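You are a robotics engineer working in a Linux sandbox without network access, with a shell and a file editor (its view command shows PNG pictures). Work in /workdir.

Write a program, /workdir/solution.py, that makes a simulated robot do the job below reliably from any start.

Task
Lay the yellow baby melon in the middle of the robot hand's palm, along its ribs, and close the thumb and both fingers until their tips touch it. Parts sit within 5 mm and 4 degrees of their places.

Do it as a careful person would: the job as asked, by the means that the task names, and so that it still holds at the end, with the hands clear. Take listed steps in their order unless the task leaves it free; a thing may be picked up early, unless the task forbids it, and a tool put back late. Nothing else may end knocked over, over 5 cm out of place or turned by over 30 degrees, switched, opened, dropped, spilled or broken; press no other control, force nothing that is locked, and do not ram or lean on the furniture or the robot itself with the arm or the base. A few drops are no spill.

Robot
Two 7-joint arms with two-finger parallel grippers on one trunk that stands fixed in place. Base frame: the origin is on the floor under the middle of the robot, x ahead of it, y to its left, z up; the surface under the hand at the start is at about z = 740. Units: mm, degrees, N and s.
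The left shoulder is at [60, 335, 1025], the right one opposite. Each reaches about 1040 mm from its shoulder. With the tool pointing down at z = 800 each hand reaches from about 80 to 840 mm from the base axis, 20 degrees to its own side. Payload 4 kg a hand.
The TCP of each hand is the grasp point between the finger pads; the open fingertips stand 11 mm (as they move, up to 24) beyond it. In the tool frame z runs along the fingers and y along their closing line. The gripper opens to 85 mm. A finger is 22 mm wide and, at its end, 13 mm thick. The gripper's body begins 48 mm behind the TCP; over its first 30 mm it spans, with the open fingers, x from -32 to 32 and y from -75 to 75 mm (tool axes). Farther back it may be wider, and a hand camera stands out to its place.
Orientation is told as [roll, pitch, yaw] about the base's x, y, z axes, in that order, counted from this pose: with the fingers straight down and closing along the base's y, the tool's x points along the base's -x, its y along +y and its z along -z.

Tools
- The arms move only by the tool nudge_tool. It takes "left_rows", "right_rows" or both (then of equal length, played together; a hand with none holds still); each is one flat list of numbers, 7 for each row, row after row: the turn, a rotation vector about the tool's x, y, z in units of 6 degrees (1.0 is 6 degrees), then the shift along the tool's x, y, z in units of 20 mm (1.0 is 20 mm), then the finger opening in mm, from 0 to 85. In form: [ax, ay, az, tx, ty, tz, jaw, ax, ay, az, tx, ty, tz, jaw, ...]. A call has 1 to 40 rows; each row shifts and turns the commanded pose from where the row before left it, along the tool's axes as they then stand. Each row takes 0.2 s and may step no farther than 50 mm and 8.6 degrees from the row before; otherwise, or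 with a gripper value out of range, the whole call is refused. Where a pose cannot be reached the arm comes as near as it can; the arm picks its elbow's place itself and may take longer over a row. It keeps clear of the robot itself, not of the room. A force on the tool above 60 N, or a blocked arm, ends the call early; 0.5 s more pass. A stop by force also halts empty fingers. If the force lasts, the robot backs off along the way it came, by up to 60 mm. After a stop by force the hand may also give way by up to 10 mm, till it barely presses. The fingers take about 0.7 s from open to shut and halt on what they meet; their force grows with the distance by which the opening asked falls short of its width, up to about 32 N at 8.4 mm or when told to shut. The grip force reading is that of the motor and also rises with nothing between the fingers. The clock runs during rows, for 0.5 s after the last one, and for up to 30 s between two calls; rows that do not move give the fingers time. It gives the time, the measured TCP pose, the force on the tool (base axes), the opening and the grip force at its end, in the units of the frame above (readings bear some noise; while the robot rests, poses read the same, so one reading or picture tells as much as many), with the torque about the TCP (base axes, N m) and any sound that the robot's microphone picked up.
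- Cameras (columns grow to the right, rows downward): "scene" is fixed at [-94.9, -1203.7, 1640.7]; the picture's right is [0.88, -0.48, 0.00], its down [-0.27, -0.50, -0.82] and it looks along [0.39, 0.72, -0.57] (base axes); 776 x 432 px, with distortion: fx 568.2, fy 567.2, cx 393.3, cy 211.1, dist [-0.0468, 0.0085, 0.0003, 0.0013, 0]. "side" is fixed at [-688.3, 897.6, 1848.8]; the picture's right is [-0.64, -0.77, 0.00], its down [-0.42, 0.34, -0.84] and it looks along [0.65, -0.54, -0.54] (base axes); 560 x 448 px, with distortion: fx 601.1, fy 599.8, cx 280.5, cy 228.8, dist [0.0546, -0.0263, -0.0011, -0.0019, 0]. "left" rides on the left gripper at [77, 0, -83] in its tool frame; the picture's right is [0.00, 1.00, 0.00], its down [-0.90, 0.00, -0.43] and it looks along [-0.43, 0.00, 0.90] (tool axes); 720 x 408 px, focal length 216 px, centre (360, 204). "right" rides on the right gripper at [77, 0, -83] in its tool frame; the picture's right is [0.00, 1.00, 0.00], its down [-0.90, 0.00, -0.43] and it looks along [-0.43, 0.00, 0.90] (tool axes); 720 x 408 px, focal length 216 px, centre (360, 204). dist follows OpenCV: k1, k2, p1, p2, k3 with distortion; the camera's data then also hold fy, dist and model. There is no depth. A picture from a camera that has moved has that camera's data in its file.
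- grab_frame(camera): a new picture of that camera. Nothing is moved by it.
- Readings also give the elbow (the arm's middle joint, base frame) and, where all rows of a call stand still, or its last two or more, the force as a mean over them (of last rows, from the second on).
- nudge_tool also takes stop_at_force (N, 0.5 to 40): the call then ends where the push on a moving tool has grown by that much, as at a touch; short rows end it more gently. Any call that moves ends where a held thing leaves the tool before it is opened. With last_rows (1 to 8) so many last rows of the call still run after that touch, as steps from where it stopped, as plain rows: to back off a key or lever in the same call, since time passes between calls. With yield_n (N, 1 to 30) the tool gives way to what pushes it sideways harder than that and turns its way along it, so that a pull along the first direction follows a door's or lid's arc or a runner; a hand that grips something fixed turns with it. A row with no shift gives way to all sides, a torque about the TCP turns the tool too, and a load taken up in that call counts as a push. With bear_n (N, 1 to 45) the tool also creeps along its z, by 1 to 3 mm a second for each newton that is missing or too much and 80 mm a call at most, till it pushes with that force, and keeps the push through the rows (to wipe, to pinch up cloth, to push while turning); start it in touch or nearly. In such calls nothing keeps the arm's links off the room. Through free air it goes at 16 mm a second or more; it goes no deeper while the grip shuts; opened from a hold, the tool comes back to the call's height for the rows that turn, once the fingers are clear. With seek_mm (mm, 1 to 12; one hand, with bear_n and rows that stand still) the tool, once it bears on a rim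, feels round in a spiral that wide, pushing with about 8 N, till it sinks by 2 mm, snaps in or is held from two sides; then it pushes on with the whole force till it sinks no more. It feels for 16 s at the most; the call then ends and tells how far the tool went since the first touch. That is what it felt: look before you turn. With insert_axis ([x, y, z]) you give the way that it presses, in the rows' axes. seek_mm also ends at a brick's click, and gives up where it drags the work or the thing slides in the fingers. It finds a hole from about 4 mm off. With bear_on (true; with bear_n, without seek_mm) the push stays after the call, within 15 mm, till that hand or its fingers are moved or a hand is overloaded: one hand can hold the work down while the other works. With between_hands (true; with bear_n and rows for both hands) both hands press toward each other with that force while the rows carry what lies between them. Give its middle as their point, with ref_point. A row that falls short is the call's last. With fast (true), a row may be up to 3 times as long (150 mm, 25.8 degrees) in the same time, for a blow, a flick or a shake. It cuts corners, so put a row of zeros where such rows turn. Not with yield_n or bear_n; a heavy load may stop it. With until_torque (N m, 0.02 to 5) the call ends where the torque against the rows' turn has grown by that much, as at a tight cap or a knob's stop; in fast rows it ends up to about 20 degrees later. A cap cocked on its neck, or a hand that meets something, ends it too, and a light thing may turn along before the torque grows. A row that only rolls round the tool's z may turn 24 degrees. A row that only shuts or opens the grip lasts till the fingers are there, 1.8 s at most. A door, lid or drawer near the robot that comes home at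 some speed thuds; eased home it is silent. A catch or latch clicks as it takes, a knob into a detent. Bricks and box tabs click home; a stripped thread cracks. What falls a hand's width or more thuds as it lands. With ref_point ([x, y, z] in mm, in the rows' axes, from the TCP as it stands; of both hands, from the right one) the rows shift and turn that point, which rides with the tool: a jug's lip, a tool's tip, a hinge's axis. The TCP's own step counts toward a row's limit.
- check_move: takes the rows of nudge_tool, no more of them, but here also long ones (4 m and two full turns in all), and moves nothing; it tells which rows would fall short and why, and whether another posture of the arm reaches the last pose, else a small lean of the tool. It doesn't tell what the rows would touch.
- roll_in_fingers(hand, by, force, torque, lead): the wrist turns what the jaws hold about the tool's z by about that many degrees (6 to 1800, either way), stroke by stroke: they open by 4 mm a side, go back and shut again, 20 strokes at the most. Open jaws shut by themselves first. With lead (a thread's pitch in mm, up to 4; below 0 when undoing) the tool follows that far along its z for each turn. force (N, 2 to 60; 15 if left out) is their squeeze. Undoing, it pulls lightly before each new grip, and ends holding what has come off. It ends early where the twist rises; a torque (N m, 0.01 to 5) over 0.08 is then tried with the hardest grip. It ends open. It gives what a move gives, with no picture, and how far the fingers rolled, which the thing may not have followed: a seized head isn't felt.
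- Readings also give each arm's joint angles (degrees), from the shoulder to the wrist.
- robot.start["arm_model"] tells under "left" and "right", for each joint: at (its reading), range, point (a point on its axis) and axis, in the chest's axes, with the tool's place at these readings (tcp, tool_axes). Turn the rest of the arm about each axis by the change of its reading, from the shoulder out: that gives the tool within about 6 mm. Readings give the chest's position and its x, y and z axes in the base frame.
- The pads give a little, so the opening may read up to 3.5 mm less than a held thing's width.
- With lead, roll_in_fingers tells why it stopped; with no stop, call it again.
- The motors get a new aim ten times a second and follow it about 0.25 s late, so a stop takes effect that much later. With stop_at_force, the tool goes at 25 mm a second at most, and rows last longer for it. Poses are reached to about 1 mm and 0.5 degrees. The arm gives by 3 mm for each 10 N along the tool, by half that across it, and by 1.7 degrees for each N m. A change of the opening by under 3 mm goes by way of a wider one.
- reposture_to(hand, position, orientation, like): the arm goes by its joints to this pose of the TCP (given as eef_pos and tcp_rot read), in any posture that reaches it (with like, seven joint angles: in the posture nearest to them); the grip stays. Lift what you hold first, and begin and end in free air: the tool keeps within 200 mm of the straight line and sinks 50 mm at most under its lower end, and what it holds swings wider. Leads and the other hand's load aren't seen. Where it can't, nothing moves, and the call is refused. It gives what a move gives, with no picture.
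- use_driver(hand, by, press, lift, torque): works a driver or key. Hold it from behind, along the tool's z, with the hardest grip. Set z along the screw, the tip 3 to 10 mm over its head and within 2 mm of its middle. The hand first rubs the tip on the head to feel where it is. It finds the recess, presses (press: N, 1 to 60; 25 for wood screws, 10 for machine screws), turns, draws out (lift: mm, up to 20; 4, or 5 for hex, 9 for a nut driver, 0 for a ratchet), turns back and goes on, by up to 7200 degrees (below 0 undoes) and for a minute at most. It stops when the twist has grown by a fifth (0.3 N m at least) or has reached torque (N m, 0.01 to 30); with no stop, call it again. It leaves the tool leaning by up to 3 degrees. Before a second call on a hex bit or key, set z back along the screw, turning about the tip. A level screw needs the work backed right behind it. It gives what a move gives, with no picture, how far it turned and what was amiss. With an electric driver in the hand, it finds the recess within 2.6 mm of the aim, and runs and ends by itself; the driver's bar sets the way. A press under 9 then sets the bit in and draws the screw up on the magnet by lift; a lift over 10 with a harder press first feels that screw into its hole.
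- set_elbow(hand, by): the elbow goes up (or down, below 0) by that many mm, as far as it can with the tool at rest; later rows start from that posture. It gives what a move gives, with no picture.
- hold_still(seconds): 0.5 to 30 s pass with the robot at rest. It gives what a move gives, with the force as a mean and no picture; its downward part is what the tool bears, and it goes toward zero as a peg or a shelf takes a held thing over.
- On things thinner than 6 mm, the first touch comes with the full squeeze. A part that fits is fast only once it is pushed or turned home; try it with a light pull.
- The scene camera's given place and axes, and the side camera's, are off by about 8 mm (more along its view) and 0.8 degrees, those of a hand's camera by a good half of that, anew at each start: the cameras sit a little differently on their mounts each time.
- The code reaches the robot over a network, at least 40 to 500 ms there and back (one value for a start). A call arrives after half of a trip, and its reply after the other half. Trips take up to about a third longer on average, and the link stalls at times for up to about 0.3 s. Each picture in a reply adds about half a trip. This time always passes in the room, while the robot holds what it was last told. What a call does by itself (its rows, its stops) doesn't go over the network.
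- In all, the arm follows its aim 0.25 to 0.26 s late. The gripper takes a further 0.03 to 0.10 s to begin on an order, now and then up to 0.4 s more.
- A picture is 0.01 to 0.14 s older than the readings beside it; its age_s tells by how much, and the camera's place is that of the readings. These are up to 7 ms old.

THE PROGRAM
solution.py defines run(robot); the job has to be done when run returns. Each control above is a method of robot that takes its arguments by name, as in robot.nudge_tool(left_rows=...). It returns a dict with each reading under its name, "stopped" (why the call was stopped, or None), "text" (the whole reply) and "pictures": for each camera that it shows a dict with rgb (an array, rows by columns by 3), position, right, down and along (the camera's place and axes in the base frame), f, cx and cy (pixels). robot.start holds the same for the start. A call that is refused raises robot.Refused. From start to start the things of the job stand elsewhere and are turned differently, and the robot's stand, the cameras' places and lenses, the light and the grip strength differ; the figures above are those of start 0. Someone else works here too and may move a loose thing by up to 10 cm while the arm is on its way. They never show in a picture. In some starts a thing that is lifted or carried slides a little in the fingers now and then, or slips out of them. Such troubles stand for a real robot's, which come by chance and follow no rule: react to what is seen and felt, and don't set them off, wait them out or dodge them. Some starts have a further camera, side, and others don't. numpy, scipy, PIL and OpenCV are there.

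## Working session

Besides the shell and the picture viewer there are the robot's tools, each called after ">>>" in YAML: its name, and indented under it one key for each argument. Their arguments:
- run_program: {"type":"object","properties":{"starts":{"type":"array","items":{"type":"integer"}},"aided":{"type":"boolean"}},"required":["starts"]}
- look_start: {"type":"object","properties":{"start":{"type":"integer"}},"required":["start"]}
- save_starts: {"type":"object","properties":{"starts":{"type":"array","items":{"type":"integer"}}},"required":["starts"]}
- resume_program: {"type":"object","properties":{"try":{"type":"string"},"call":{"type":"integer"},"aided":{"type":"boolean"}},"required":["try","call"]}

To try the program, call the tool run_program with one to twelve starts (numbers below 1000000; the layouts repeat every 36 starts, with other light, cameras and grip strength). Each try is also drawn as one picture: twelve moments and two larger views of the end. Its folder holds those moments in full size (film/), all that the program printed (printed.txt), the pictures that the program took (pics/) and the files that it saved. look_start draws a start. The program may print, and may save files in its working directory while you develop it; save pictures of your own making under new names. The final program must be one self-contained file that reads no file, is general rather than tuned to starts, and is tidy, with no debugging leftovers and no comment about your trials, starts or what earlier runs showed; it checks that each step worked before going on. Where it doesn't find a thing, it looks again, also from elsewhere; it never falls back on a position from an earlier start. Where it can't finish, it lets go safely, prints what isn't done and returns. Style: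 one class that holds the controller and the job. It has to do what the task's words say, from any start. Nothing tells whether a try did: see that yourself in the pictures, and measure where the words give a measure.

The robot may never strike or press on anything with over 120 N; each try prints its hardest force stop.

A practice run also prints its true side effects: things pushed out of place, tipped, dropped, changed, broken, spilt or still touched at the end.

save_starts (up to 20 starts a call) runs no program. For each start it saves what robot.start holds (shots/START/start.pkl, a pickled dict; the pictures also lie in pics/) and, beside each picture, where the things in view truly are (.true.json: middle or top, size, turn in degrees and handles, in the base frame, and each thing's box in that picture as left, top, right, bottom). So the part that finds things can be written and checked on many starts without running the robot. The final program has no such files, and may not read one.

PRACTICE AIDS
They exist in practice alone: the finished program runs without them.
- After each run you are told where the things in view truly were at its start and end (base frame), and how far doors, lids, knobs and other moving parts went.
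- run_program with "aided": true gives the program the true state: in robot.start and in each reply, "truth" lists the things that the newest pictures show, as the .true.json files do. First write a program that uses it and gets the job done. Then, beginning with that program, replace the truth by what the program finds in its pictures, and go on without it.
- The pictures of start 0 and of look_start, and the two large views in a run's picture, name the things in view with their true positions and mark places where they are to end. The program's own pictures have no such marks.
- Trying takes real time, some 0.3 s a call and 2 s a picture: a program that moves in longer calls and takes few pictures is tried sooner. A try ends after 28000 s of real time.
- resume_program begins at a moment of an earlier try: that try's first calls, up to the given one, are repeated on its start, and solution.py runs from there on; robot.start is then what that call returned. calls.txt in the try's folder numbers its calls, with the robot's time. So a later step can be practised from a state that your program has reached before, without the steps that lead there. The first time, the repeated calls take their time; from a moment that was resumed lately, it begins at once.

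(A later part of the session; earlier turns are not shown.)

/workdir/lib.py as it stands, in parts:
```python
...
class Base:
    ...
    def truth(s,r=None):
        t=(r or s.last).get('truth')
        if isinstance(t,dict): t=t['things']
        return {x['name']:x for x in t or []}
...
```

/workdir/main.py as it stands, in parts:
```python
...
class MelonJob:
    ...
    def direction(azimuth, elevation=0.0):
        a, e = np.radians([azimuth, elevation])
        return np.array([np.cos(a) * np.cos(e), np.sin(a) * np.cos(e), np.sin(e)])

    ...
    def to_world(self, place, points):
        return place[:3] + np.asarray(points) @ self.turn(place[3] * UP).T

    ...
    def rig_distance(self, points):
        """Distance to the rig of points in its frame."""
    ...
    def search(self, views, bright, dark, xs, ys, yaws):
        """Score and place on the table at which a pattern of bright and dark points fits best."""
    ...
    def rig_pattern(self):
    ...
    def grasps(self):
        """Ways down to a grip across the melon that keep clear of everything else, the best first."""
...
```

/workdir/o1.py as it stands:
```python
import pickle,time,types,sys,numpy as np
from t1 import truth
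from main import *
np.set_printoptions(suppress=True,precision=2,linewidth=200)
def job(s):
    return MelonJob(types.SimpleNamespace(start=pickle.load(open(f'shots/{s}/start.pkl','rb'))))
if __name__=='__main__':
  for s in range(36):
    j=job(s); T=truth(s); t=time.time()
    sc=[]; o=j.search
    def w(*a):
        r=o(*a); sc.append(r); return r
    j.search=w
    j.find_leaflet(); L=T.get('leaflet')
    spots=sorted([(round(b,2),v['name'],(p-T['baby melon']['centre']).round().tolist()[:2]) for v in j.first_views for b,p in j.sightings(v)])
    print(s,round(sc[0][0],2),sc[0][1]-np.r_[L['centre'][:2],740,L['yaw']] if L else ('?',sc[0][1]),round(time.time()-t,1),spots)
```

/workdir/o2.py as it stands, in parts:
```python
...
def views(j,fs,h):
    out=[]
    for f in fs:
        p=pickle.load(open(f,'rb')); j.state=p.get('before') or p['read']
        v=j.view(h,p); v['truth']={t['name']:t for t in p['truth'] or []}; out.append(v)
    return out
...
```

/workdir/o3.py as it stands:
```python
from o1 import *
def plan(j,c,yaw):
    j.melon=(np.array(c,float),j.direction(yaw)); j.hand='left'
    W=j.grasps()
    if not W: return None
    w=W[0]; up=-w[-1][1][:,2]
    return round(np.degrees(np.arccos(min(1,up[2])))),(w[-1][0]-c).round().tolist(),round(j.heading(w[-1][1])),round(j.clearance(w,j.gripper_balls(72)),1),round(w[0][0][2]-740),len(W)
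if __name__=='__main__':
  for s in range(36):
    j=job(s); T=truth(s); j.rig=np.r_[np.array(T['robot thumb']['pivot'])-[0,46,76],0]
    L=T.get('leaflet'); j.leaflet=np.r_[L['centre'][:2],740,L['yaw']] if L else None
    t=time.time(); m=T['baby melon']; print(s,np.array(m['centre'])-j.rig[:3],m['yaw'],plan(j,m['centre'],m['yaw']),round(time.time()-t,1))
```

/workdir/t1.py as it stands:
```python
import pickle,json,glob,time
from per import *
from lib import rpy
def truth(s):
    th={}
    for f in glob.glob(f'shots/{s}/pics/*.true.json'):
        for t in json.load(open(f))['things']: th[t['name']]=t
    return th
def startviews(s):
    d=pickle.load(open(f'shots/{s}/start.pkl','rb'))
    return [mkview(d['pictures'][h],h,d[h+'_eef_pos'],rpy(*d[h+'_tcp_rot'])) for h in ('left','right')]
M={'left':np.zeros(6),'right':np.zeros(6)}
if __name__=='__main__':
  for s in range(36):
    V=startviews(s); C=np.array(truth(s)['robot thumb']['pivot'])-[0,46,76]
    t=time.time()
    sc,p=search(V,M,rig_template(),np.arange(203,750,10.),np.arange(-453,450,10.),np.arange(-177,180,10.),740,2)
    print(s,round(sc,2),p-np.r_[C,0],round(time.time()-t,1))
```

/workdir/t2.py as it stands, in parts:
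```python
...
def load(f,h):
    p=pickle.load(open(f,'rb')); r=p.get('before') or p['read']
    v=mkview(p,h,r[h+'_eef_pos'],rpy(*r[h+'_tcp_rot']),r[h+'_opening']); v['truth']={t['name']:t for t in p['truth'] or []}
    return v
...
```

```bash
cd /workdir; cut -c1-230 runs/013_start39/log.txt | head -60; echo ------; cut -c1-230 runs/013_start49/log.txt
```

```text
     1 t 5.4 l 2 [418.7, 291.9, 1099.6] [0.0, -0.2, 0.0] F [-0.3, -0.5, 0.5] o 85.2 j [-45, 16, -66, 88, 14, 85, 159] e 1431   ([439.0, 185.0, 767.0], 69.0, 1, [-0.0, -0.0, -0.0])
     2 t 14.2 l 0 [339.9, 474.0, 1099.7] [0.1, 0.0, -153.8] F [-0.6, 1.4, 0.6] o 85.2 j [-41, 1, -14, 96, 0, 83, 1] e 1444   ([439.0, 185.0, 767.0], 69.0, 1, [-0.0, -0.0, -0.0])
     3 t 15.9 r 5 [420.2, -134.9, 1100.2] [0.1, -0.2, 0.0] F [0.6, 0.0, 0.4] o 85.3 j [-3, 18, -44, 80, 12, 86, 140] e 1426   ([439.0, 185.0, 767.0], 69.0, 1, [-0.0, -0.0, -0.0])
     4 t 23.8 r 0 [339.8, -475.4, 1099.9] [0.1, -0.1, 153.6] F [0.0, -0.4, -0.3] o 85.3 j [-27, 0, 0, 96, 0, 84, 1] e 1447   ([439.0, 185.0, 767.0], 69.0, 1, [-0.0, -0.0, -0.0])
survey
     check every row is in reach
     6 t 33.3 l 26 [327.9, -115.6, 968.0] [-11.3, -11.3, 40.8] F [0.0, -0.2, 0.6] o 85.2 j [36, 37, -54, 87, 48, 72, 41] e 1363   ([439.0, 185.0, 767.0], 69.0, 1, [-0.0, -0.0, -0.0])
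     pic 1 ([439.0, 185.0, 767.0], 69.0, 1, [-0.0, -0.0, -0.0])
     check every row is in reach
     9 t 37.4 l 14 [337.1, -69.8, 958.3] [0.1, 24.1, 124.7] F [-0.4, 0.1, 0.5] o 85.2 j [23, 20, -42, 111, 29, 32, -27] e 1423   ([439.0, 185.0, 767.0], 69.0, 1, [-0.0, -0.0, -0.0])
     pic 2 ([439.0, 185.0, 767.0], 69.0, 1, [-0.0, -0.0, -0.0])
     check every row is in reach
     12 t 41.5 l 14 [381.5, -81.6, 967.5] [11.2, -11.0, -151.3] F [-0.5, 0.7, 0.3] o 85.2 j [27, 30, -27, 87, 0, 57, -79] e 1391   ([439.0, 185.0, 767.0], 69.0, 1, [-0.0, -0.0, -0.0])
     pic 3 ([439.0, 185.0, 767.0], 69.0, 1, [-0.0, -0.0, -0.0])
fit_rig -> (array([ 370.1, -121.5,  741. , -180.5]), array([-0.3, -0.1, -0.2,  0.8, -0.6, 14. ]), np.float64(0.96))
survey
     check every row is in reach
     15 t 45.8 l 11 [423.1, 223.8, 911.4] [11.4, -11.4, -117.9] F [-0.6, 0.1, -0.4] o 85.2 j [-12, 17, -20, 118, -14, 40, -59] e 1429   ([439.0, 185.0, 767.0], 69.0, 1, [-0.0, -0.0, -0.0])
     pic 4 ([439.0, 185.0, 767.0], 69.0, 1, [-0.0, -0.0, -0.0])
     check every row is in reach
     18 t 50.0 l 14 [364.6, 212.2, 937.9] [-0.1, 23.9, 158.2] F [0.5, -0.7, 0.1] o 85.2 j [-15, -2, -34, 137, -6, 21, 8] e 1444   ([439.0, 185.0, 767.0], 69.0, 1, [-0.0, -0.0, -0.0])
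     pic 5 ([439.0, 185.0, 767.0], 69.0, 1, [-0.0, -0.0, -0.0])
     check every row is in reach
     21 t 54.1 l 14 [400.5, 164.5, 910.2] [-11.3, -11.3, 74.7] F [-0.2, 0.5, -0.1] o 85.2 j [2, 22, -46, 118, 42, 50, 32] e 1418   ([439.0, 185.0, 767.0], 69.0, 1, [-0.0, -0.0, -0.0])
     pic 6 ([439.0, 185.0, 767.0], 69.0, 1, [-0.0, -0.0, -0.0])
fit_melon -> (array([438.7, 184.2, 767.1]), 69.1, 0.0)
measure_melon -> (True, (array([438.7, 184.2, 767.1]), 69.1, 0.0), array([ -66.1, -306.3,   26. ]), [0.0, 0.0, 0.0])
pick
     23 t 58.4 l 4 [400.4, 164.7, 910.1] [-11.4, -11.2, 74.8] F [-0.1, -0.3, -0.4] o 72.4 j [2, 22, -46, 118, 42, 50, 32] e 1418   ([439.0, 185.0, 767.0], 69.0, 1, [-0.0, -0.0, -0.0])
     check every row is in reach
     25 t 60.4 l 5 [439.4, 184.5, 864.4] [0.1, 0.1, 68.8] F [0.0, 0.5, -0.3] o 72.4 j [-13, 37, -50, 108, 36, 52, 56] e 1365   ([439.0, 185.0, 767.0], 69.0, 1, [-0.0, -0.0, -0.0])
     26 t 61.5 l 2 [438.4, 184.8, 861.2] [0.1, 0.0, 69.3] F [-0.7, 0.1, -0.9] o 72.4 j [-13, 37, -50, 109, 36, 52, 55] e 1363   ([439.0, 185.0, 767.0], 69.0, 1, [-0.0, -0.0, -0.0])
     pic 7 ([439.0, 185.0, 767.0], 69.0, 1, [-0.0, -0.0, -0.0])
still_there -> True
     28 t 66.5 l 19 [439.2, 181.7, 769.8] [0.1, 0.0, 69.3] F [-0.7, -1.0, 0.2] o 72.4 j [-5, 46, -40, 113, 46, 39, 47] e 1324   ([439.0, 185.0, 767.0], 69.0, 1, [-0.0, -0.0, -0.0])
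     pic 8 ([439.0, 185.0, 767.0], 69.0, 1, [-0.0, -0.0, -0.0])
still_there -> True
     30 t 68.8 l 4 [439.3, 181.7, 770.2] [-0.2, 0.1, 69.4] F [0.6, -0.3, 0.0] o 53.5 j [-5, 46, -39, 113, 47, 38, 46] e 1325   ([440.0, 185.0, 767.0], 70.0, 2, [-0.0, -0.0, -0.0])
     31 t 70.2 l 3 [439.5, 184.3, 795.7] [-0.2, 0.1, 68.9] F [0.5, -0.6, -0.3] o 53.5 j [-8, 43, -42, 112, 44, 42, 50] e 1337   ([440.0, 187.0, 792.0], 69.0, 2, [-0.0, -0.0, -0.0])
pick -> True
lay
     check every row is in reach
     33 t 76.9 l 26 [372.0, -120.8, 877.6] [-0.4, -0.1, 179.7] F [-0.2, 0.7, -2.4] o 53.5 j [45, 43, -18, 78, 14, 62, -65] e 1338   ([369.0, -121.0, 874.0], -180.0, 2, [-0.0, -0.0, -0.0])
     34 t 77.9 l 1 [372.1, -122.2, 877.9] [0.1, -0.3, 179.2] F [0.0, 0.1, -0.9] o 53.5 j [45, 43, -19, 78, 14, 62, -65] e 1332   ([369.0, -122.0, 874.0], 179.0, 1, [-0.0, -0.0, -0.0])
     35 t 78.8 l 1 [373.3, -121.7, 877.0] [-0.1, 0.3, 179.8] F [0.7, -0.2, -0.8] o 53.5 j [45, 43, -18, 78, 14, 61, -66] e 1337   ([370.0, -122.0, 873.0], -180.0, 2, [-0.0, -0.0, -0.0])
     36 t 84.8 l 33 [372.2, -121.3, 854.3] [-0.2, 0.3, 179.7] F [0.2, 1.0, 0.1] o 53.5 j [46, 44, -17, 80, 15, 58, -66] e 1327 stopped in row 26 (left hand): the force on the tool changed  ([369.0, -121.0, 851.0], 180.0, 2, [-0.0,
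     37 t 86.5 l 4 [372.2, -121.3, 854.3] [-0.2, 0.3, 179.7] F [-0.5, -0.3, -0.5] o 72.5 j [46, 44, -17, 80, 15, 58, -66] e 1327   ([369.0, -121.0, 851.0], -180.0, 1, [-0.0, -0.0, -0.0])
     38 t 89.2 l 10 [372.8, -121.4, 944.8] [0.2, -0.3, 179.2] F [-0.6, -0.5, 0.1] o 72.5 j [45, 39, -19, 72, 12, 71, -63] e 1359   ([369.0, -121.0, 851.0], -180.0, 1, [-0.0, -0.0, -0.0])
lay -> True
     39 t 90.9 l 4 [372.8, -121.6, 944.5] [0.1, -0.3, 179.3] F [-0.1, 0.0, -1.3] o 85.2 j [45, 39, -19, 72, 12, 71, -63] e 1355   ([369.0, -121.0, 851.0], -180.0, 1, [-0.0, -0.0, -0.0])
     check every row is in reach
     41 t 93.3 l 7 [380.2, -81.5, 995.5] [11.5, -11.2, -151.7] F [0.9, 0.0, -0.1] o 85.2 j [32, 27, -18, 85, -6, 61, -75] e 1400   ([369.0, -121.0, 851.0], -180.0, 1, [-0.0, -0.0, -0.0])
     pic 9 ([369.0, -121.0, 851.0], -180.0, 1, [-0.0, -0.0, -0.0])
     check every row is in reach
     44 t 97.5 l 14 [336.5, -71.6, 988.8] [0.1, 24.1, 124.6] F [-0.4, 0.7, 0.0] o 85.2 j [28, 16, -33, 108, 17, 36, -15] e 1432   ([369.0, -121.0, 851.0], -180.0, 1, [-0.0, -0.0, -0.0])
     pic 10 ([369.0, -121.0, 851.0], -180.0, 1, [-0.0, -0.0, -0.0])
     check every row is in reach
     47 t 101.6 l 14 [328.9, -117.7, 996.2] [-11.2, -11.5, 40.5] F [0.1, 0.3, -0.2] o 85.2 j [40, 33, -46, 83, 41, 73, 48] e 1381   ([369.0, -121.0, 851.0], -180.0, 1, [-0.0, -0.0, -0.0])
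     pic 11 ([369.0, -121.0, 851.0], -180.0, 1, [-0.0, -0.0, -0.0])
fit_melon -> (array([ 369.1, -122.6,  851.3]), -1.2, 0.0)
------
     1 t 6.4 l 3 [372.6, 40.6, 1100.9] [-0.1, 0.0, 0.0] F [0.4, -0.4, -0.9] o 85.5 j [24, 17, -26, 78, 8, 87, 130] e 1426   ([381.0, -76.0, 767.0], -179.0, 1, [-0.0, -0.0, -0.0])
     2 t 13.7 l 0 [339.8, 475.0, 1099.5] [0.1, -0.1, -153.2] F [0.2, -1.2, 0.2] o 85.5 j [-19, 0, 9, 96, 0, 84, 1] e 1445   ([381.0, -76.0, 767.0], -179.0, 1, [-0.0, -0.0, -0.0])
     3 t 14.9 r 3 [419.7, -481.2, 1099.0] [0.0, -0.2, 0.0] F [0.3, -0.6, -0.9] o 85.2 j [20, 14, 56, 86, -11, 86, -144] e 1433   ([381.0, -76.0, 767.0], -179.0, 1, [-0.0, -0.0, -0.0])
     4 t 23.0 r 0 [339.7, -475.7, 1100.1] [-0.1, 0.0, 153.2] F [-0.2, 0.5, -0.2] o 85.2 j [-9, 0, 19, 97, 0, 84, 1] e 1445   ([381.0, -76.0, 767.0], -179.0, 1, [-0.0, -0.0, -0.0])
survey
     check every row is in reach
     6 t 31.1 r 20 [334.1, -199.4, 966.6] [11.1, -11.3, -75.4] F [0.0, 0.3, -0.7] o 85.2 j [26, 2, -15, 124, 20, 51, 53] e 1445   ([381.0, -76.0, 767.0], -179.0, 1, [-0.0, -0.0, -0.0])
     pic 1 ([381.0, -76.0, 767.0], -179.0, 1, [-0.0, -0.0, -0.0])
     check every row is in reach
     9 t 34.8 r 14 [296.7, -247.9, 996.3] [-0.2, 24.1, -159.6] F [0.0, -0.2, -0.1] o 85.2 j [11, -22, -3, 138, -6, 41, 10] e 1415   ([381.0, -76.0, 767.0], -179.0, 1, [-0.0, -0.0, -0.0])
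     pic 2 ([381.0, -76.0, 767.0], -179.0, 1, [-0.0, -0.0, -0.0])
     check every row is in reach
     12 t 38.4 r 14 [357.7, -258.1, 967.9] [-11.4, -11.1, 116.3] F [-0.9, -0.5, 0.3] o 85.2 j [-4, 2, -2, 123, -19, 52, -51] e 1444   ([381.0, -76.0, 767.0], -179.0, 1, [-0.0, -0.0, -0.0])
     pic 3 ([381.0, -76.0, 767.0], -179.0, 1, [-0.0, -0.0, -0.0])
fit_rig -> (array([ 369.4, -220.3,  739.9,    0.6]), array([-0.2, -0.3, -0.1, -4.3, -1.4,  6.7]), np.float64(0.99))
survey
     check every row is in reach
     15 t 41.5 r 7 [382.6, -120.0, 911.1] [-11.1, -11.1, 134.5] F [-0.2, 0.3, -0.7] o 85.2 j [12, 17, -12, 117, -17, 41, -57] e 1428   ([381.0, -76.0, 767.0], -179.0, 1, [-0.0, -0.0, -0.0])
     pic 4 ([381.0, -76.0, 767.0], -179.0, 1, [-0.0, -0.0, -0.0])
     check every row is in reach
     18 t 45.2 r 14 [320.3, -127.7, 938.8] [0.2, 24.4, -141.3] F [-1.1, 0.4, 0.2] o 85.2 j [9, -2, -27, 137, -5, 20, 7] e 1444   ([381.0, -76.0, 767.0], -179.0, 1, [-0.0, -0.0, -0.0])
     pic 5 ([381.0, -76.0, 767.0], -179.0, 1, [-0.0, -0.0, -0.0])
     check every row is in reach
     21 t 48.9 r 14 [343.2, -70.7, 911.3] [11.0, -10.9, -57.4] F [0.0, 0.5, 0.4] o 85.2 j [24, 20, -37, 117, 38, 48, 38] e 1421   ([381.0, -76.0, 767.0], -179.0, 1, [-0.0, -0.0, -0.0])
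     pic 6 ([381.0, -76.0, 767.0], -179.0, 1, [-0.0, -0.0, -0.0])
fit_melon -> (array([380.3, -76.3, 765.4]), 0.6, 0.0)
measure_melon -> (True, (array([380.3, -76.3, 765.4]), 0.6, 0.0), array([ 12.3, 143.8,  25.5]), [0.0, 0.0, 0.0])
pick
     23 t 52.8 r 4 [343.3, -70.9, 911.4] [11.0, -10.9, -57.5] F [0.5, 0.1, 0.2] o 72.2 j [24, 20, -37, 117, 38, 48, 38] e 1420   ([381.0, -76.0, 767.0], -179.0, 1, [-0.0, -0.0, -0.0])
     check every row is in reach
     25 t 56.8 r 16 [444.4, -77.4, 839.8] [0.0, 44.9, 0.9] F [0.2, 0.4, 0.7] o 72.2 j [5, 74, -54, 53, 22, 105, 134] e 1143   ([381.0, -76.0, 767.0], -179.0, 1, [-0.0, -0.0, -0.0])
     26 t 57.8 r 2 [444.4, -74.5, 833.6] [0.0, 44.8, 0.4] F [0.2, 0.0, -1.5] o 72.2 j [5, 75, -54, 53, 22, 104, 133] e 1139   ([381.0, -76.0, 767.0], -179.0, 1, [-0.0, -0.0, -0.0])
     pic 7 ([381.0, -76.0, 767.0], -179.0, 1, [-0.0, -0.0, -0.0])
still_there -> True
     28 t 62.5 r 19 [380.3, -75.5, 770.4] [-0.1, 44.8, 0.8] F [-0.6, -0.2, -0.2] o 72.2 j [2, 76, -53, 71, 24, 89, 130] e 1129   ([381.0, -76.0, 767.0], -179.0, 1, [-0.0, -0.0, -0.0])
     pic 8 ([381.0, -76.0, 767.0], -179.0, 1, [-0.0, -0.0, -0.0])
still_there -> True
     30 t 64.5 r 4 [380.3, -75.6, 770.4] [0.0, 44.8, 0.9] F [-0.1, -0.1, 0.3] o 53.0 j [2, 76, -53, 71, 24, 89, 130] e 1131   ([381.0, -76.0, 767.0], -179.0, 2, [-0.0, -0.0, -0.0])
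     31 t 67.3 r 10 [434.0, -74.9, 822.7] [-0.4, 45.2, 0.1] F [0.2, -0.2, -1.3] o 53.0 j [5, 75, -54, 56, 22, 102, 133] e 1139   ([435.0, -75.0, 819.0], -180.0, 1, [-0.0, -0.0, -0.0])
pick -> True
lay
withdraw
     check every row is in reach
     33 t 69.2 r 5 [442.7, -76.0, 839.1] [0.3, 45.2, 1.0] F [-0.5, -0.7, -0.9] o 53.0 j [5, 74, -54, 53, 22, 105, 134] e 1142   ([443.0, -76.0, 835.0], -180.0, 2, [-0.0, -0.0, -0.0])
     34 t 70.0 r 1 [444.7, -75.6, 833.6] [-0.2, 44.9, 0.6] F [0.0, 0.0, -1.3] o 53.0 j [6, 75, -54, 53, 22, 104, 134] e 1141   ([445.0, -75.0, 830.0], -180.0, 2, [-0.0, -0.0, -0.0])
     35 t 73.8 r 16 [379.4, -77.1, 792.9] [0.3, 45.2, 0.5] F [-0.2, 0.3, -2.1] o 53.0 j [1, 74, -56, 71, 23, 90, 128] e 1143   ([380.0, -77.0, 789.0], 180.0, 2, [-0.0, -0.0, -0.0])
     36 t 74.6 r 1 [381.4, -75.6, 793.0] [-0.3, 44.9, 0.6] F [-0.3, -0.7, -1.5] o 53.0 j [2, 74, -55, 71, 24, 91, 128] e 1144   ([382.0, -76.0, 789.0], -180.0, 1, [-0.0, -0.0, -0.0])
     37 t 80.4 r 34 [380.6, -75.6, 771.0] [-0.3, 44.9, 0.6] F [0.4, -0.9, 0.2] o 53.0 j [2, 76, -54, 70, 25, 89, 129] e 1133 stopped in row 26 (right hand): the force on the tool change  ([382.0, -76.0, 767.0], -180.0, 1, [-0.0, -
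     38 t 82.0 r 4 [380.6, -75.6, 771.0] [-0.3, 44.9, 0.6] F [0.0, 0.6, 0.4] o 72.3 j [2, 76, -54, 70, 25, 89, 129] e 1133   ([381.0, -76.0, 767.0], -180.0, 1, [-0.0, -0.0, -0.0])
     39 t 84.5 r 9 [444.2, -76.4, 833.8] [0.6, 45.0, 1.0] F [-0.1, -0.2, 0.1] o 72.3 j [5, 75, -55, 53, 23, 104, 133] e 1141   ([381.0, -76.0, 767.0], -180.0, 1, [-0.0, -0.0, -0.0])
     check every row is in reach
     41 t 92.2 r 35 [338.6, -474.0, 1100.4] [0.2, 0.1, 153.2] F [0.1, 0.2, 0.0] o 72.3 j [-34, 0, -6, 96, 0, 84, 0] e 1446   ([381.0, -76.0, 767.0], -180.0, 1, [-0.0, -0.0, -0.0])
```

```bash
cd /workdir; cat > o7.py <<'E'
from o2 import *
import re
for d in sorted(glob.glob('runs/01[123]_start*')):
    s=int(d.split('start')[1]); j=job(s%36); T=truth(s%36)
    fs=sorted(glob.glob(d+'/p*.pkl'))[:3]
    h=pickle.load(open(fs[0],'rb'))['cam']
    W=views(j,fs,h)
    C=np.r_[np.array(T['robot thumb']['pivot'])-[0,46,76],0]
    near=np.arange(-18,19,3)
    a=j.search(W,*j.rig_pattern(),C[0]+near,C[1]+near,np.arange(-12,13))
    b=j.search(W,*j.rig_pattern(),C[0]+near,C[1]+near,np.arange(-12,13)+180)
    print(d,h,round(a[0],2),a[1]-C,round(b[0],2),b[1]-C)
E
python o7.py
```

```text
runs/011_start40 right 2.04 [ 3.  6.  0. -1.] 1.69 [  0.  -3.   0. 189.]
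runs/011_start42 right 2.24 [0. 3. 0. 1.] 1.67 [  3.  -3.   0. 190.]
runs/011_start49 right 2.13 [0. 0. 0. 1.] 1.59 [  3.   0.   0. 188.]
runs/011_start55 left 2.14 [3. 3. 0. 0.] 1.53 [  0.   0.   0. 190.]
runs/011_start66 left 2.11 [3. 0. 0. 1.] 1.54 [  6.   3.   0. 189.]
runs/011_start71 left 2.22 [0. 0. 0. 1.] 1.67 [  0.  -3.   0. 188.]
runs/012_start38 right 1.97 [0. 0. 0. 1.] 1.47 [ -3.  -3.   0. 188.]
runs/012_start41 right 1.84 [ 0. -3.  0.  1.] 1.47 [  0.  -6.   0. 186.]
runs/012_start43 left 2.13 [0. 0. 0. 1.] 1.43 [  0.   0.   0. 169.]
runs/012_start44 right 2.26 [ 3.  3.  0. -1.] 1.76 [  0.   0.   0. 188.]
runs/012_start49 right 2.13 [0. 0. 0. 0.] 1.58 [  3.   0.   0. 188.]
runs/012_start51 right 2.02 [0. 0. 0. 1.] 1.59 [ -6.  -3.   0. 190.]
runs/012_start57 left 2.17 [3. 0. 0. 0.] 1.55 [  3.   0.   0. 190.]
runs/012_start60 right 1.85 [ 0.  0.  0. -1.] 1.56 [ -3.  -3.   0. 190.]
runs/012_start63 right 1.93 [-3.  0.  0. -3.] 1.68 [  0.  -3.   0. 190.]
runs/012_start66 left 2.08 [3. 0. 0. 1.] 1.55 [  6.   0.   0. 189.]
runs/012_start67 left 2.08 [0. 0. 0. 1.] 1.61 [  3.  -3.   0. 187.]
runs/012_start70 left 2.11 [-3.  3.  0.  1.] 1.56 [ -3.   0.   0. 190.]
runs/013_start37 left 1.83 [-3.  0.  0. -1.] 1.27 [ -6.  -6.   0. 171.]
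runs/013_start39 left 2.3 [ 3. -6.  0.  0.] 1.61 [  0.  -6.   0. 168.]
runs/013_start41 right 2.0 [0. 0. 0. 1.] 1.5 [  0.  -6.   0. 185.]
runs/013_start43 right 1.61 [3. 3. 0. 3.] 1.27 [  3.   0.   0. 172.]
runs/013_start45 left 2.02 [-3.  3.  0. -1.] 1.48 [  0.   0.   0. 186.]
runs/013_start46 left 2.16 [0. 0. 0. 0.] 1.62 [ -3.  -3.   0. 190.]
runs/013_start47 left 2.18 [0. 3. 0. 1.] 1.55 [ -3.   0.   0. 189.]
runs/013_start48 left 2.0 [ 0. -3.  0.  2.] 1.54 [ -3.  -3.   0. 170.]
runs/013_start49 right 2.2 [0. 0. 0. 1.] 1.63 [  0.  -6.   0. 173.]
runs/013_start50 left 1.88 [ 0. -3.  0.  0.] 1.45 [  3.  -3.   0. 184.]
runs/013_start52 right 2.35 [0. 3. 0. 0.] 1.77 [  0.   0.   0. 191.]
runs/013_start53 left 2.1 [0. 3. 0. 0.] 1.5 [  0.   0.   0. 190.]
```

```bash
cd /workdir; cat o5.py; cat o6.py; nproc; cat > o8.py <<'E'
from o1 import *
from multiprocessing import Pool
j=job(0); j.rig=np.array([420,-100,740,0.]); j.leaflet=None; j.hand='left'
N=np.array([j.direction(a) for a in range(0,360,5)])
def f(a):
    x,y,yaw=a
    ax=j.direction(yaw); c=np.array([x,y,26.5])
    pts=np.array([c+k*ax for k in (-14,0,14)])
    if j.rig_distance(pts).min()<22: return '  #'
    j.melon=(j.to_world(j.rig,c),ax)
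    W=j.grasps()
    if not W: return '  X'
    up=-W[0][-1][1][:,2]
    return '%3d'%round(np.degrees(np.arccos(min(1,up[2]))))
if __name__=='__main__':
  xs=range(0,151,15); ys=range(180,-181,-15)
  with Pool(8) as p:
    R={yaw:p.map(f,[(x,y,yaw) for y in ys for x in xs]) for yaw in (0,30,60,90,120,150)}
  for i,y in enumerate(ys):
    print('%4d'%y,' |'.join(''.join(R[yaw][i*len(xs):(i+1)*len(xs)]) for yaw in R))
E
time OMP_NUM_THREADS=1 python o8.py
```

```text
from o3 import *
j=job(0); j.rig=np.array([420,-120,740,0.])
for yaw in (0,45,90):
    print('yaw',yaw)
    for y in (160,140,120,105,70,35,0,-35,-70,-105,-120,-140,-160):
        row=''
        for x in (0,-20,-45,-70,-90,-105,-125):
            c=np.array([x,y,27.]); b=j.melon_balls(c,j.direction(yaw))
            if (j.rig_distance(b[:,:3])-21).min()<0: row+='   #'; continue
            r=plan(j,c+j.rig[:3],yaw); row+='%4s'%(r[0] if r else '-')
        print('%5d'%y,row,flush=True)
from o2 import *
import re
for run,h,pics in (('011_start49','right',(7,8)),('011_start66','left',(7,8,12,13,20,21)),('011_start42','right',(7,14,15)),('011_start55','left',(7,8)),('011_start40','left',(7,8)),('011_start71','left',(7,8)),('010_start0','left',(10,11))):
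    s=int(run.split('start')[1])%36
    j=job(s); T=truth(s); C=np.r_[np.array(T['robot thumb']['pivot'])-[0,46,76],0]
    fs=sorted(glob.glob(f'runs/{run}/p*.pkl'))
    h=pickle.load(open(fs[0],'rb'))['cam']
    j.rig,j.mounts[h],_=j.fit_rig(views(j,fs[:3],h),C)
    for k in pics:
        v=views(j,[fs[k-1]],h)[0]
        kk=k-1
        while kk in pics: kk-=1
        V=views(j,fs[kk-3:kk],h); m=V[-1]['truth']['baby melon']
        c,a=j.fit_melon(V,np.array(m['centre']))
        out=[]
        for d in (np.zeros(3),6*a,12*a,-12*a,6*np.cross(UP,a)):
            P=j.tangent_planes(v,c+d)
            if len(P)==0: out.append(None); continue
            miss=P[:,:3]@(c+d)+j.melon_reach(P[:,:3],a)-P[:,3]
            out.append(np.percentile(miss,[0,50,75,100]).round(1).tolist())
        print(run,k,out)
2
Still running in the background as job /tmp/bash_jobs.1000/456fe3ba90d4 (pid 3584).
```

```bash
cd /workdir; python - <<'E'
from o1 import *
for s in range(36):
    T=truth(s); r=np.array(T['robot thumb']['pivot'])-[0,46,76]; m=T['baby melon']
    print(s,r[:2],(np.array(m['centre'])-r)[:2],m['yaw'], T.get('leaflet',{}).get('centre'))
E
grep -h "still_there -> False" -B2 runs/01[123]*/log.txt | grep pic | cut -c1-120; for d in runs/01[123]*; do if grep -q "still_there -> False" $d/log.txt; then echo $d; head -1 $d/log.txt | sed 's/.*(\[/[/'; fi; done
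```

```text
0 [ 370. -120.] [ 85. 378.] -44.0 None
1 [370. -70.] [115. 173.] -32.0 [723.0, -355.0, 873.0]
2 [ 370. -120.] [-119.  176.] -112.0 [701.0, -376.0, 873.0]
3 [ 370. -120.] [ 69. 305.] 69.0 [650.0, -273.0, 873.0]
4 [ 370. -170.] [-124.  182.] 83.0 [681.0, -428.0, 873.0]
5 [ 370. -170.] [-96. 200.] -131.0 [712.0, -428.0, 873.0]
6 [ 470. -220.] [-80. 146.] 74.0 [726.0, -384.0, 873.0]
7 [370. -70.] [-119.  276.] 78.0 [647.0, -315.0, 873.0]
8 [ 470. -220.] [-101.  177.] 118.0 [788.0, -522.0, 873.0]
9 [470. -70.] [ 86. 218.] 44.0 None
10 [470. -70.] [114. 158.] -9.0 [776.0, -337.0, 873.0]
11 [420. -70.] [ 94. 196.] 65.0 None
12 [ 370. -120.] [119. 151.] -162.0 [598.0, -474.0, 873.0]
13 [ 370. -220.] [ 11. 144.] -179.0 [636.0, -401.0, 873.0]
14 [ 370. -120.] [ 77. 234.] 165.0 [740.0, -370.0, 873.0]
15 [ 420. -120.] [-114.  296.] -17.0 None
16 [ 370. -170.] [ 85. 204.] -65.0 [603.0, -345.0, 873.0]
17 [ 420. -120.] [ 67. 338.] -29.0 [633.0, -382.0, 873.0]
18 [420. -20.] [-84. 155.] -95.0 [749.0, -283.0, 873.0]
19 [370. -20.] [-38. 138.] -2.0 [617.0, -357.0, 873.0]
20 [470. -70.] [ 84. 340.] 1.0 None
21 [370. -70.] [-96. 284.] -122.0 [639.0, -389.0, 873.0]
22 [ 420. -170.] [ 60. 344.] 52.0 [639.0, -422.0, 873.0]
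23 [ 420. -120.] [-12. 380.] 140.0 None
24 [ 370. -120.] [ 98. 141.] 84.0 [607.0, -377.0, 873.0]
25 [ 420. -120.] [-85. 187.] -68.0 [715.0, -301.0, 873.0]
26 [ 420. -170.] [-90. 294.] -14.0 [725.0, -326.0, 873.0]
27 [ 370. -120.] [-111.  263.] -97.0 None
28 [ 420. -170.] [-120.  332.] -97.0 [623.0, -364.0, 873.0]
29 [ 470. -170.] [ 96. 189.] -27.0 [724.0, -320.0, 873.0]
30 [420. -20.] [-64. 134.] -110.0 [703.0, -161.0, 873.0]
31 [420. -20.] [ 66. 326.] 66.0 None
32 [420. -70.] [  7. 230.] 148.0 [626.0, -223.0, 873.0]
33 [ 370. -170.] [131. 265.] -56.0 [620.0, -469.0, 873.0]
34 [ 470. -120.] [159. 159.] -128.0 [726.0, -297.0, 873.0]
35 [ 470. -120.] [202. 155.] 49.0 None
     pic 7 ([345.0, -145.0, 767.0], 77.0, 2, [-0.0, -0.0, -0.0])
     pic 8 ([381.0, -76.0, 767.0], -179.0, 1, [-0.0, -0.0, -0.0])
     pic 13 ([381.0, -76.0, 767.0], -179.0, 1, [-0.0, -0.0, -0.0])
     pic 18 ([381.0, -76.0, 767.0], -179.0, 1, [-0.0, -0.0, -0.0])
     pic 23 ([381.0, -76.0, 767.0], -179.0, 1, [-0.0, -0.0, -0.0])
     pic 28 ([381.0, -76.0, 767.0], -179.0, 1, [-0.0, -0.0, -0.0])
     pic 33 ([381.0, -76.0, 767.0], -179.0, 1, [-0.0, -0.0, -0.0])
     pic 38 ([381.0, -76.0, 767.0], -179.0, 1, [-0.0, -0.0, -0.0])
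     pic 43 ([381.0, -76.0, 767.0], -179.0, 1, [-0.0, -0.0, -0.0])
     pic 48 ([381.0, -76.0, 767.0], -179.0, 1, [-0.0, -0.0, -0.0])
     pic 53 ([381.0, -76.0, 767.0], -179.0, 1, [-0.0, -0.0, -0.0])
     pic 58 ([381.0, -76.0, 767.0], -179.0, 1, [-0.0, -0.0, -0.0])
     pic 8 ([251.0, 206.0, 767.0], 78.0, 1, [-0.0, -0.0, -0.0])
     pic 13 ([251.0, 206.0, 767.0], 78.0, 1, [-0.0, -0.0, -0.0])
     pic 18 ([251.0, 206.0, 767.0], 78.0, 1, [-0.0, -0.0, -0.0])
     pic 23 ([251.0, 206.0, 767.0], 78.0, 1, [-0.0, -0.0, -0.0])
     pic 28 ([251.0, 206.0, 767.0], 78.0, 1, [-0.0, -0.0, -0.0])
     pic 33 ([251.0, 206.0, 767.0], 78.0, 1, [-0.0, -0.0, -0.0])
     pic 38 ([251.0, 206.0, 767.0], 78.0, 1, [-0.0, -0.0, -0.0])
     pic 43 ([251.0, 206.0, 767.0], 78.0, 1, [-0.0, -0.0, -0.0])
     pic 48 ([251.0, 206.0, 767.0], 78.0, 1, [-0.0, -0.0, -0.0])
     pic 53 ([251.0, 206.0, 767.0], 78.0, 1, [-0.0, -0.0, -0.0])
     pic 58 ([251.0, 206.0, 767.0], 78.0, 1, [-0.0, -0.0, -0.0])
     pic 63 ([251.0, 206.0, 767.0], 78.0, 1, [-0.0, -0.0, -0.0])
     pic 7 ([285.0, 126.0, 766.0], -11.0, 163, [-0.0, -0.0, -0.0])
     pic 7 ([583.0, 103.0, 767.0], 48.0, 178, [-0.0, -0.0, -0.0])
     pic 7 ([493.0, 68.0, 767.0], -15.0, 1, [-0.0, -0.0, -0.0])
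     pic 8 ([589.0, 200.0, 767.0], 32.0, 72, [-0.0, -0.0, -0.0])
runs/011_start42
[390.0, -74.0, 767.0], 74.0, 1, [-0.0, -0.0, -0.0])
runs/011_start49
[381.0, -76.0, 767.0], -179.0, 1, [-0.0, -0.0, -0.0])
runs/012_start43
[251.0, 206.0, 767.0], 78.0, 1, [-0.0, -0.0, -0.0])
runs/012_start51
[306.0, 176.0, 767.0], -17.0, 1, [-0.0, -0.0, -0.0])
runs/013_start45
[556.0, 148.0, 767.0], 44.0, 1, [-0.0, -0.0, -0.0])
runs/013_start46
[584.0, 88.0, 767.0], -9.0, 1, [-0.0, -0.0, -0.0])
runs/013_start47
[514.0, 126.0, 767.0], 65.0, 1, [-0.0, -0.0, -0.0])
```

```bash
tail -26 /tmp/bash_jobs.1000/456fe3ba90d4/stdout; cat /tmp/bash_jobs.1000/456fe3ba90d4/stderr
```

```text
2
 180  35 25  0  0  0  0  0  0  0  0  0 |  0  0  0  0  0  0  0  0  0  0  0 |  0 15  0  0  0  0  0  0  0  0  0 | 15 15  0  0  0  0  0  0  0  0  0 | 15  0  0  0  0  0  0  0  0  0  0 |  0 15 25 25  0  0  0  0  0  0  0
 165  45 35  0  0  0  0  0  0  0  0  0 | 15  0  0 15  0  0  0  0  0  0  0 | 15 15 15 15  0  0  0  0  0  0  0 | 25 15 15  0  0  0  0  0  0  0  0 | 15 15 15 15 15 15  0  0  0  0  0 | 15 25 35 45 15  0  0  0  0  0  0
 150  45 35 15  0  0  0  0  0  0  0  0 | 25 15 25 15 15  0  0  0  0  0  0 | 25 25 25 15 15  0  0  0  0  0  0 | 35 25 15 15  0  0  0  0  0  0  0 | 25 25 15 15 25 25  0  0  0  0  0 | 25 35 45 45 15  0  0  0  0  0  0
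 135  55 45 25 15 15  0  0  0  0  0  0 | 35 25 25 25 15  0  0  0  0  0  0 | 35 35 25 25  0  0  0  0  0  0  0 | 35 25 25 15 15 15  0  0  0  0  0 | 35 35 35 35 35 35  0  0  0  0  0 | 35 35 55 35 15  0  0  0  0  0  0
 120  45 35 25 25 15 15  0  0  0  0  0 | 45 35 25 25 15  0  0  0  0  0  0 | 45 35 25 15 15  0  0  0  0  0  0 | 45 35 35 25 25 25 15  0  0  0  0 | 45 45 45 45 45 55  0  0  0  0  0 | 45 55 55 15 15  0  0  0  0  0  0
 105   X 65 65 65 15  0  0  0  0  0  0 | 65 45 25 15 15  0  0  0  0  0  0 | 55 55 35 25 15  0  0  0  0  0  0 | 55 55 45 45 35 35 25  0  0  0  0 | 55 55 55 55 55 55  0  0  0  0  0 | 65 65 65  X 65 15  0  0  0  0  0
  90   X 65 65 65 15  0  0  0  0  0  0 |  #  #  #  #  #  #  0  0  0  0  0 |  #  #  #  #  #  #  0  0  0  0  0 |  #  #  #  #  # 35 35  0  0  0  0 |  #  #  #  #  # 65 65  0  0  0  0 |  #  #  #  # 65 15  0  0  0  0  0
  75   #  #  #  #  #  #  0  0  0  0  0 |  #  #  #  #  #  #  0  0  0  0  0 |  #  #  #  #  #  #  0  0  0  0  0 |  #  #  #  #  # 45 35  0  0  0  0 |  #  #  #  #  #  X  X 25  0  0  0 |  #  #  #  #  #  #  0  0  0  0  0
  60   #  #  #  #  #  #  0  0  0  0  0 |  #  #  #  #  #  #  0  0  0  0  0 |  #  #  #  #  #  #  0  0  0  0  0 |  #  #  #  #  # 65 65  0  0  0  0 |  #  #  #  #  #  #  X 35  0  0  0 |  #  #  #  #  #  #  0  0  0  0  0
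  45   #  #  #  #  #  #  0  0  0  0  0 |  #  #  #  #  #  #  0  0  0  0  0 |  #  #  #  #  #  #  0  0  0  0  0 |  #  #  #  #  # 65 65  0 15  0  0 |  #  #  #  #  #  #  X 35  0  0  0 |  #  #  #  #  #  #  0  0  0  0  0
  30   #  #  #  #  #  #  0  0  0  0  0 |  #  #  #  #  #  #  0  0  0  0  0 |  #  #  #  #  #  #  0  0  0  0  0 |  #  #  #  #  #  X 65 25 25  0  0 |  #  #  #  #  #  # 55 35  0  0  0 |  #  #  #  #  #  #  0  0  0  0  0
  15   #  #  #  #  #  #  0  0  0  0  0 |  #  #  #  #  #  #  0  0  0  0  0 |  #  #  #  #  #  #  0  0  0  0  0 |  #  #  #  #  #  X 65 35 35  0  0 |  #  #  #  #  #  # 35 25  0  0  0 |  #  #  #  #  #  #  0  0  0  0  0
   0   #  #  #  #  #  #  0  0  0  0  0 |  #  #  #  #  #  #  0  0  0  0  0 |  #  #  #  #  #  # 15 25 15  0  0 |  #  #  #  #  #  X  X  X 55  0  0 |  #  #  #  #  #  # 25 25  0  0  0 |  #  #  #  #  #  #  0  0  0  0  0
 -15   #  #  #  #  #  #  0  0  0  0  0 |  #  #  #  #  #  #  0  0  0  0  0 |  #  #  #  #  #  # 35 25 15  0  0 |  #  #  #  #  #  X  X  X 35  0  0 |  #  #  #  #  #  # 25  0  0  0  0 |  #  #  #  #  #  #  0  0  0  0  0
 -30   #  #  #  #  #  #  0  0  0  0  0 |  #  #  #  #  #  #  0  0  0  0  0 |  #  #  #  #  #  # 55 35 15  0  0 |  #  #  #  #  #  X  X 65 25  0  0 |  #  #  #  #  #  # 25 15  0  0  0 |  #  #  #  #  #  #  0  0  0  0  0
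 -45   #  #  #  #  #  #  0  0  0  0  0 |  #  #  #  #  #  #  0  0  0  0  0 |  #  #  #  #  #  #  X 35 15  0  0 |  #  #  #  #  # 65 65 65  0  0  0 |  #  #  #  #  #  # 15 15  0  0  0 |  #  #  #  #  #  #  0  0  0  0  0
 -60   #  #  #  #  #  #  0  0  0  0  0 |  #  #  #  #  #  #  0  0  0  0  0 |  #  #  #  #  #  #  X 35 15  0  0 |  #  #  #  #  # 65 65 55  0  0  0 |  #  #  #  #  #  # 15 15  0  0  0 |  #  #  #  #  #  #  0  0  0  0  0
 -75   #  #  #  #  #  #  0  0  0  0  0 |  #  #  #  #  #  #  0  0  0  0  0 |  #  #  #  #  #  X  X 35  0  0  0 |  #  #  #  #  # 45 45 35  0  0  0 |  #  #  #  #  #  # 15 15  0  0  0 |  #  #  #  #  #  #  0  0  0  0  0
 -90   X 65 65 65 25 15 15  0  0  0  0 |  #  #  #  # 65 15  0  0  0  0  0 |  #  #  #  #  # 65 65  0  0  0  0 |  #  #  #  #  # 45 35 35  0  0  0 |  #  #  #  #  #  # 15  0  0  0  0 |  #  #  #  #  #  #  0  0  0  0  0
-105   X 65 65 65 15 15 15  0  0  0  0 | 65 65  X  X 65 15  0  0  0  0  0 | 55 55 55 55 55 55 55 15  0  0  0 | 55 55 55 45 45 35 35 25  0  0  0 | 55 55 55 35 25 15  0  0  0  0  0 | 65 65 45 35 25 15  0  0  0  0  0
-120  65 55 45 25 25 15 15  0  0  0  0 | 55 55 65 65 35 25  0  0  0  0  0 | 45 45 45 45 45 45 55 15  0  0  0 | 35 45 35 35 25 25 25 15  0  0  0 | 45 45 35 25 25 15  0  0  0  0  0 | 55 45 35 35 25 15 15  0  0  0  0
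-135  55 55 45 25 15 15  0  0  0  0  0 | 45 55 55 55 45 25  0  0  0  0  0 | 35 35 35 35 35 35 35 15  0  0  0 | 25 35 25 25 15 15  0  0  0  0  0 | 35 35 35 35 25 15  0  0  0  0  0 | 45 35 25 25 25 15 15  0  0  0  0
-150  55 45 35 15  0  0  0  0  0  0  0 | 35 45 55 55 45 25  0  0  0  0  0 | 25 25 25 25 25 25 25  0  0  0  0 | 25 25 25 15  0  0  0  0  0  0  0 | 25 25 25 25 15 15  0  0  0  0  0 | 35 25 25 25 15 15  0  0  0  0  0
-165  55 45 35 15  0  0  0  0  0  0  0 | 25 35 45 45 45 15  0  0  0  0  0 | 15 15 15 15  0 15 15  0  0  0  0 | 15 15 15 15  0  0  0  0  0  0  0 | 15 15 15 15 15  0  0  0  0  0  0 | 25 15 15 15 15  0  0  0  0  0  0
-180  45 35 25  0  0  0  0  0  0  0  0 | 15 25 25 35 25 15  0  0  0  0  0 | 15  0  0  0  0  0  0  0  0  0  0 | 15 15 15  0  0  0  0  0  0  0  0 | 15  0 15  0  0  0  0  0  0  0  0 | 15  0  0  0  0  0  0  0  0  0  0

real	20m6.955s
user	39m8.137s
sys	0m0.755s
```

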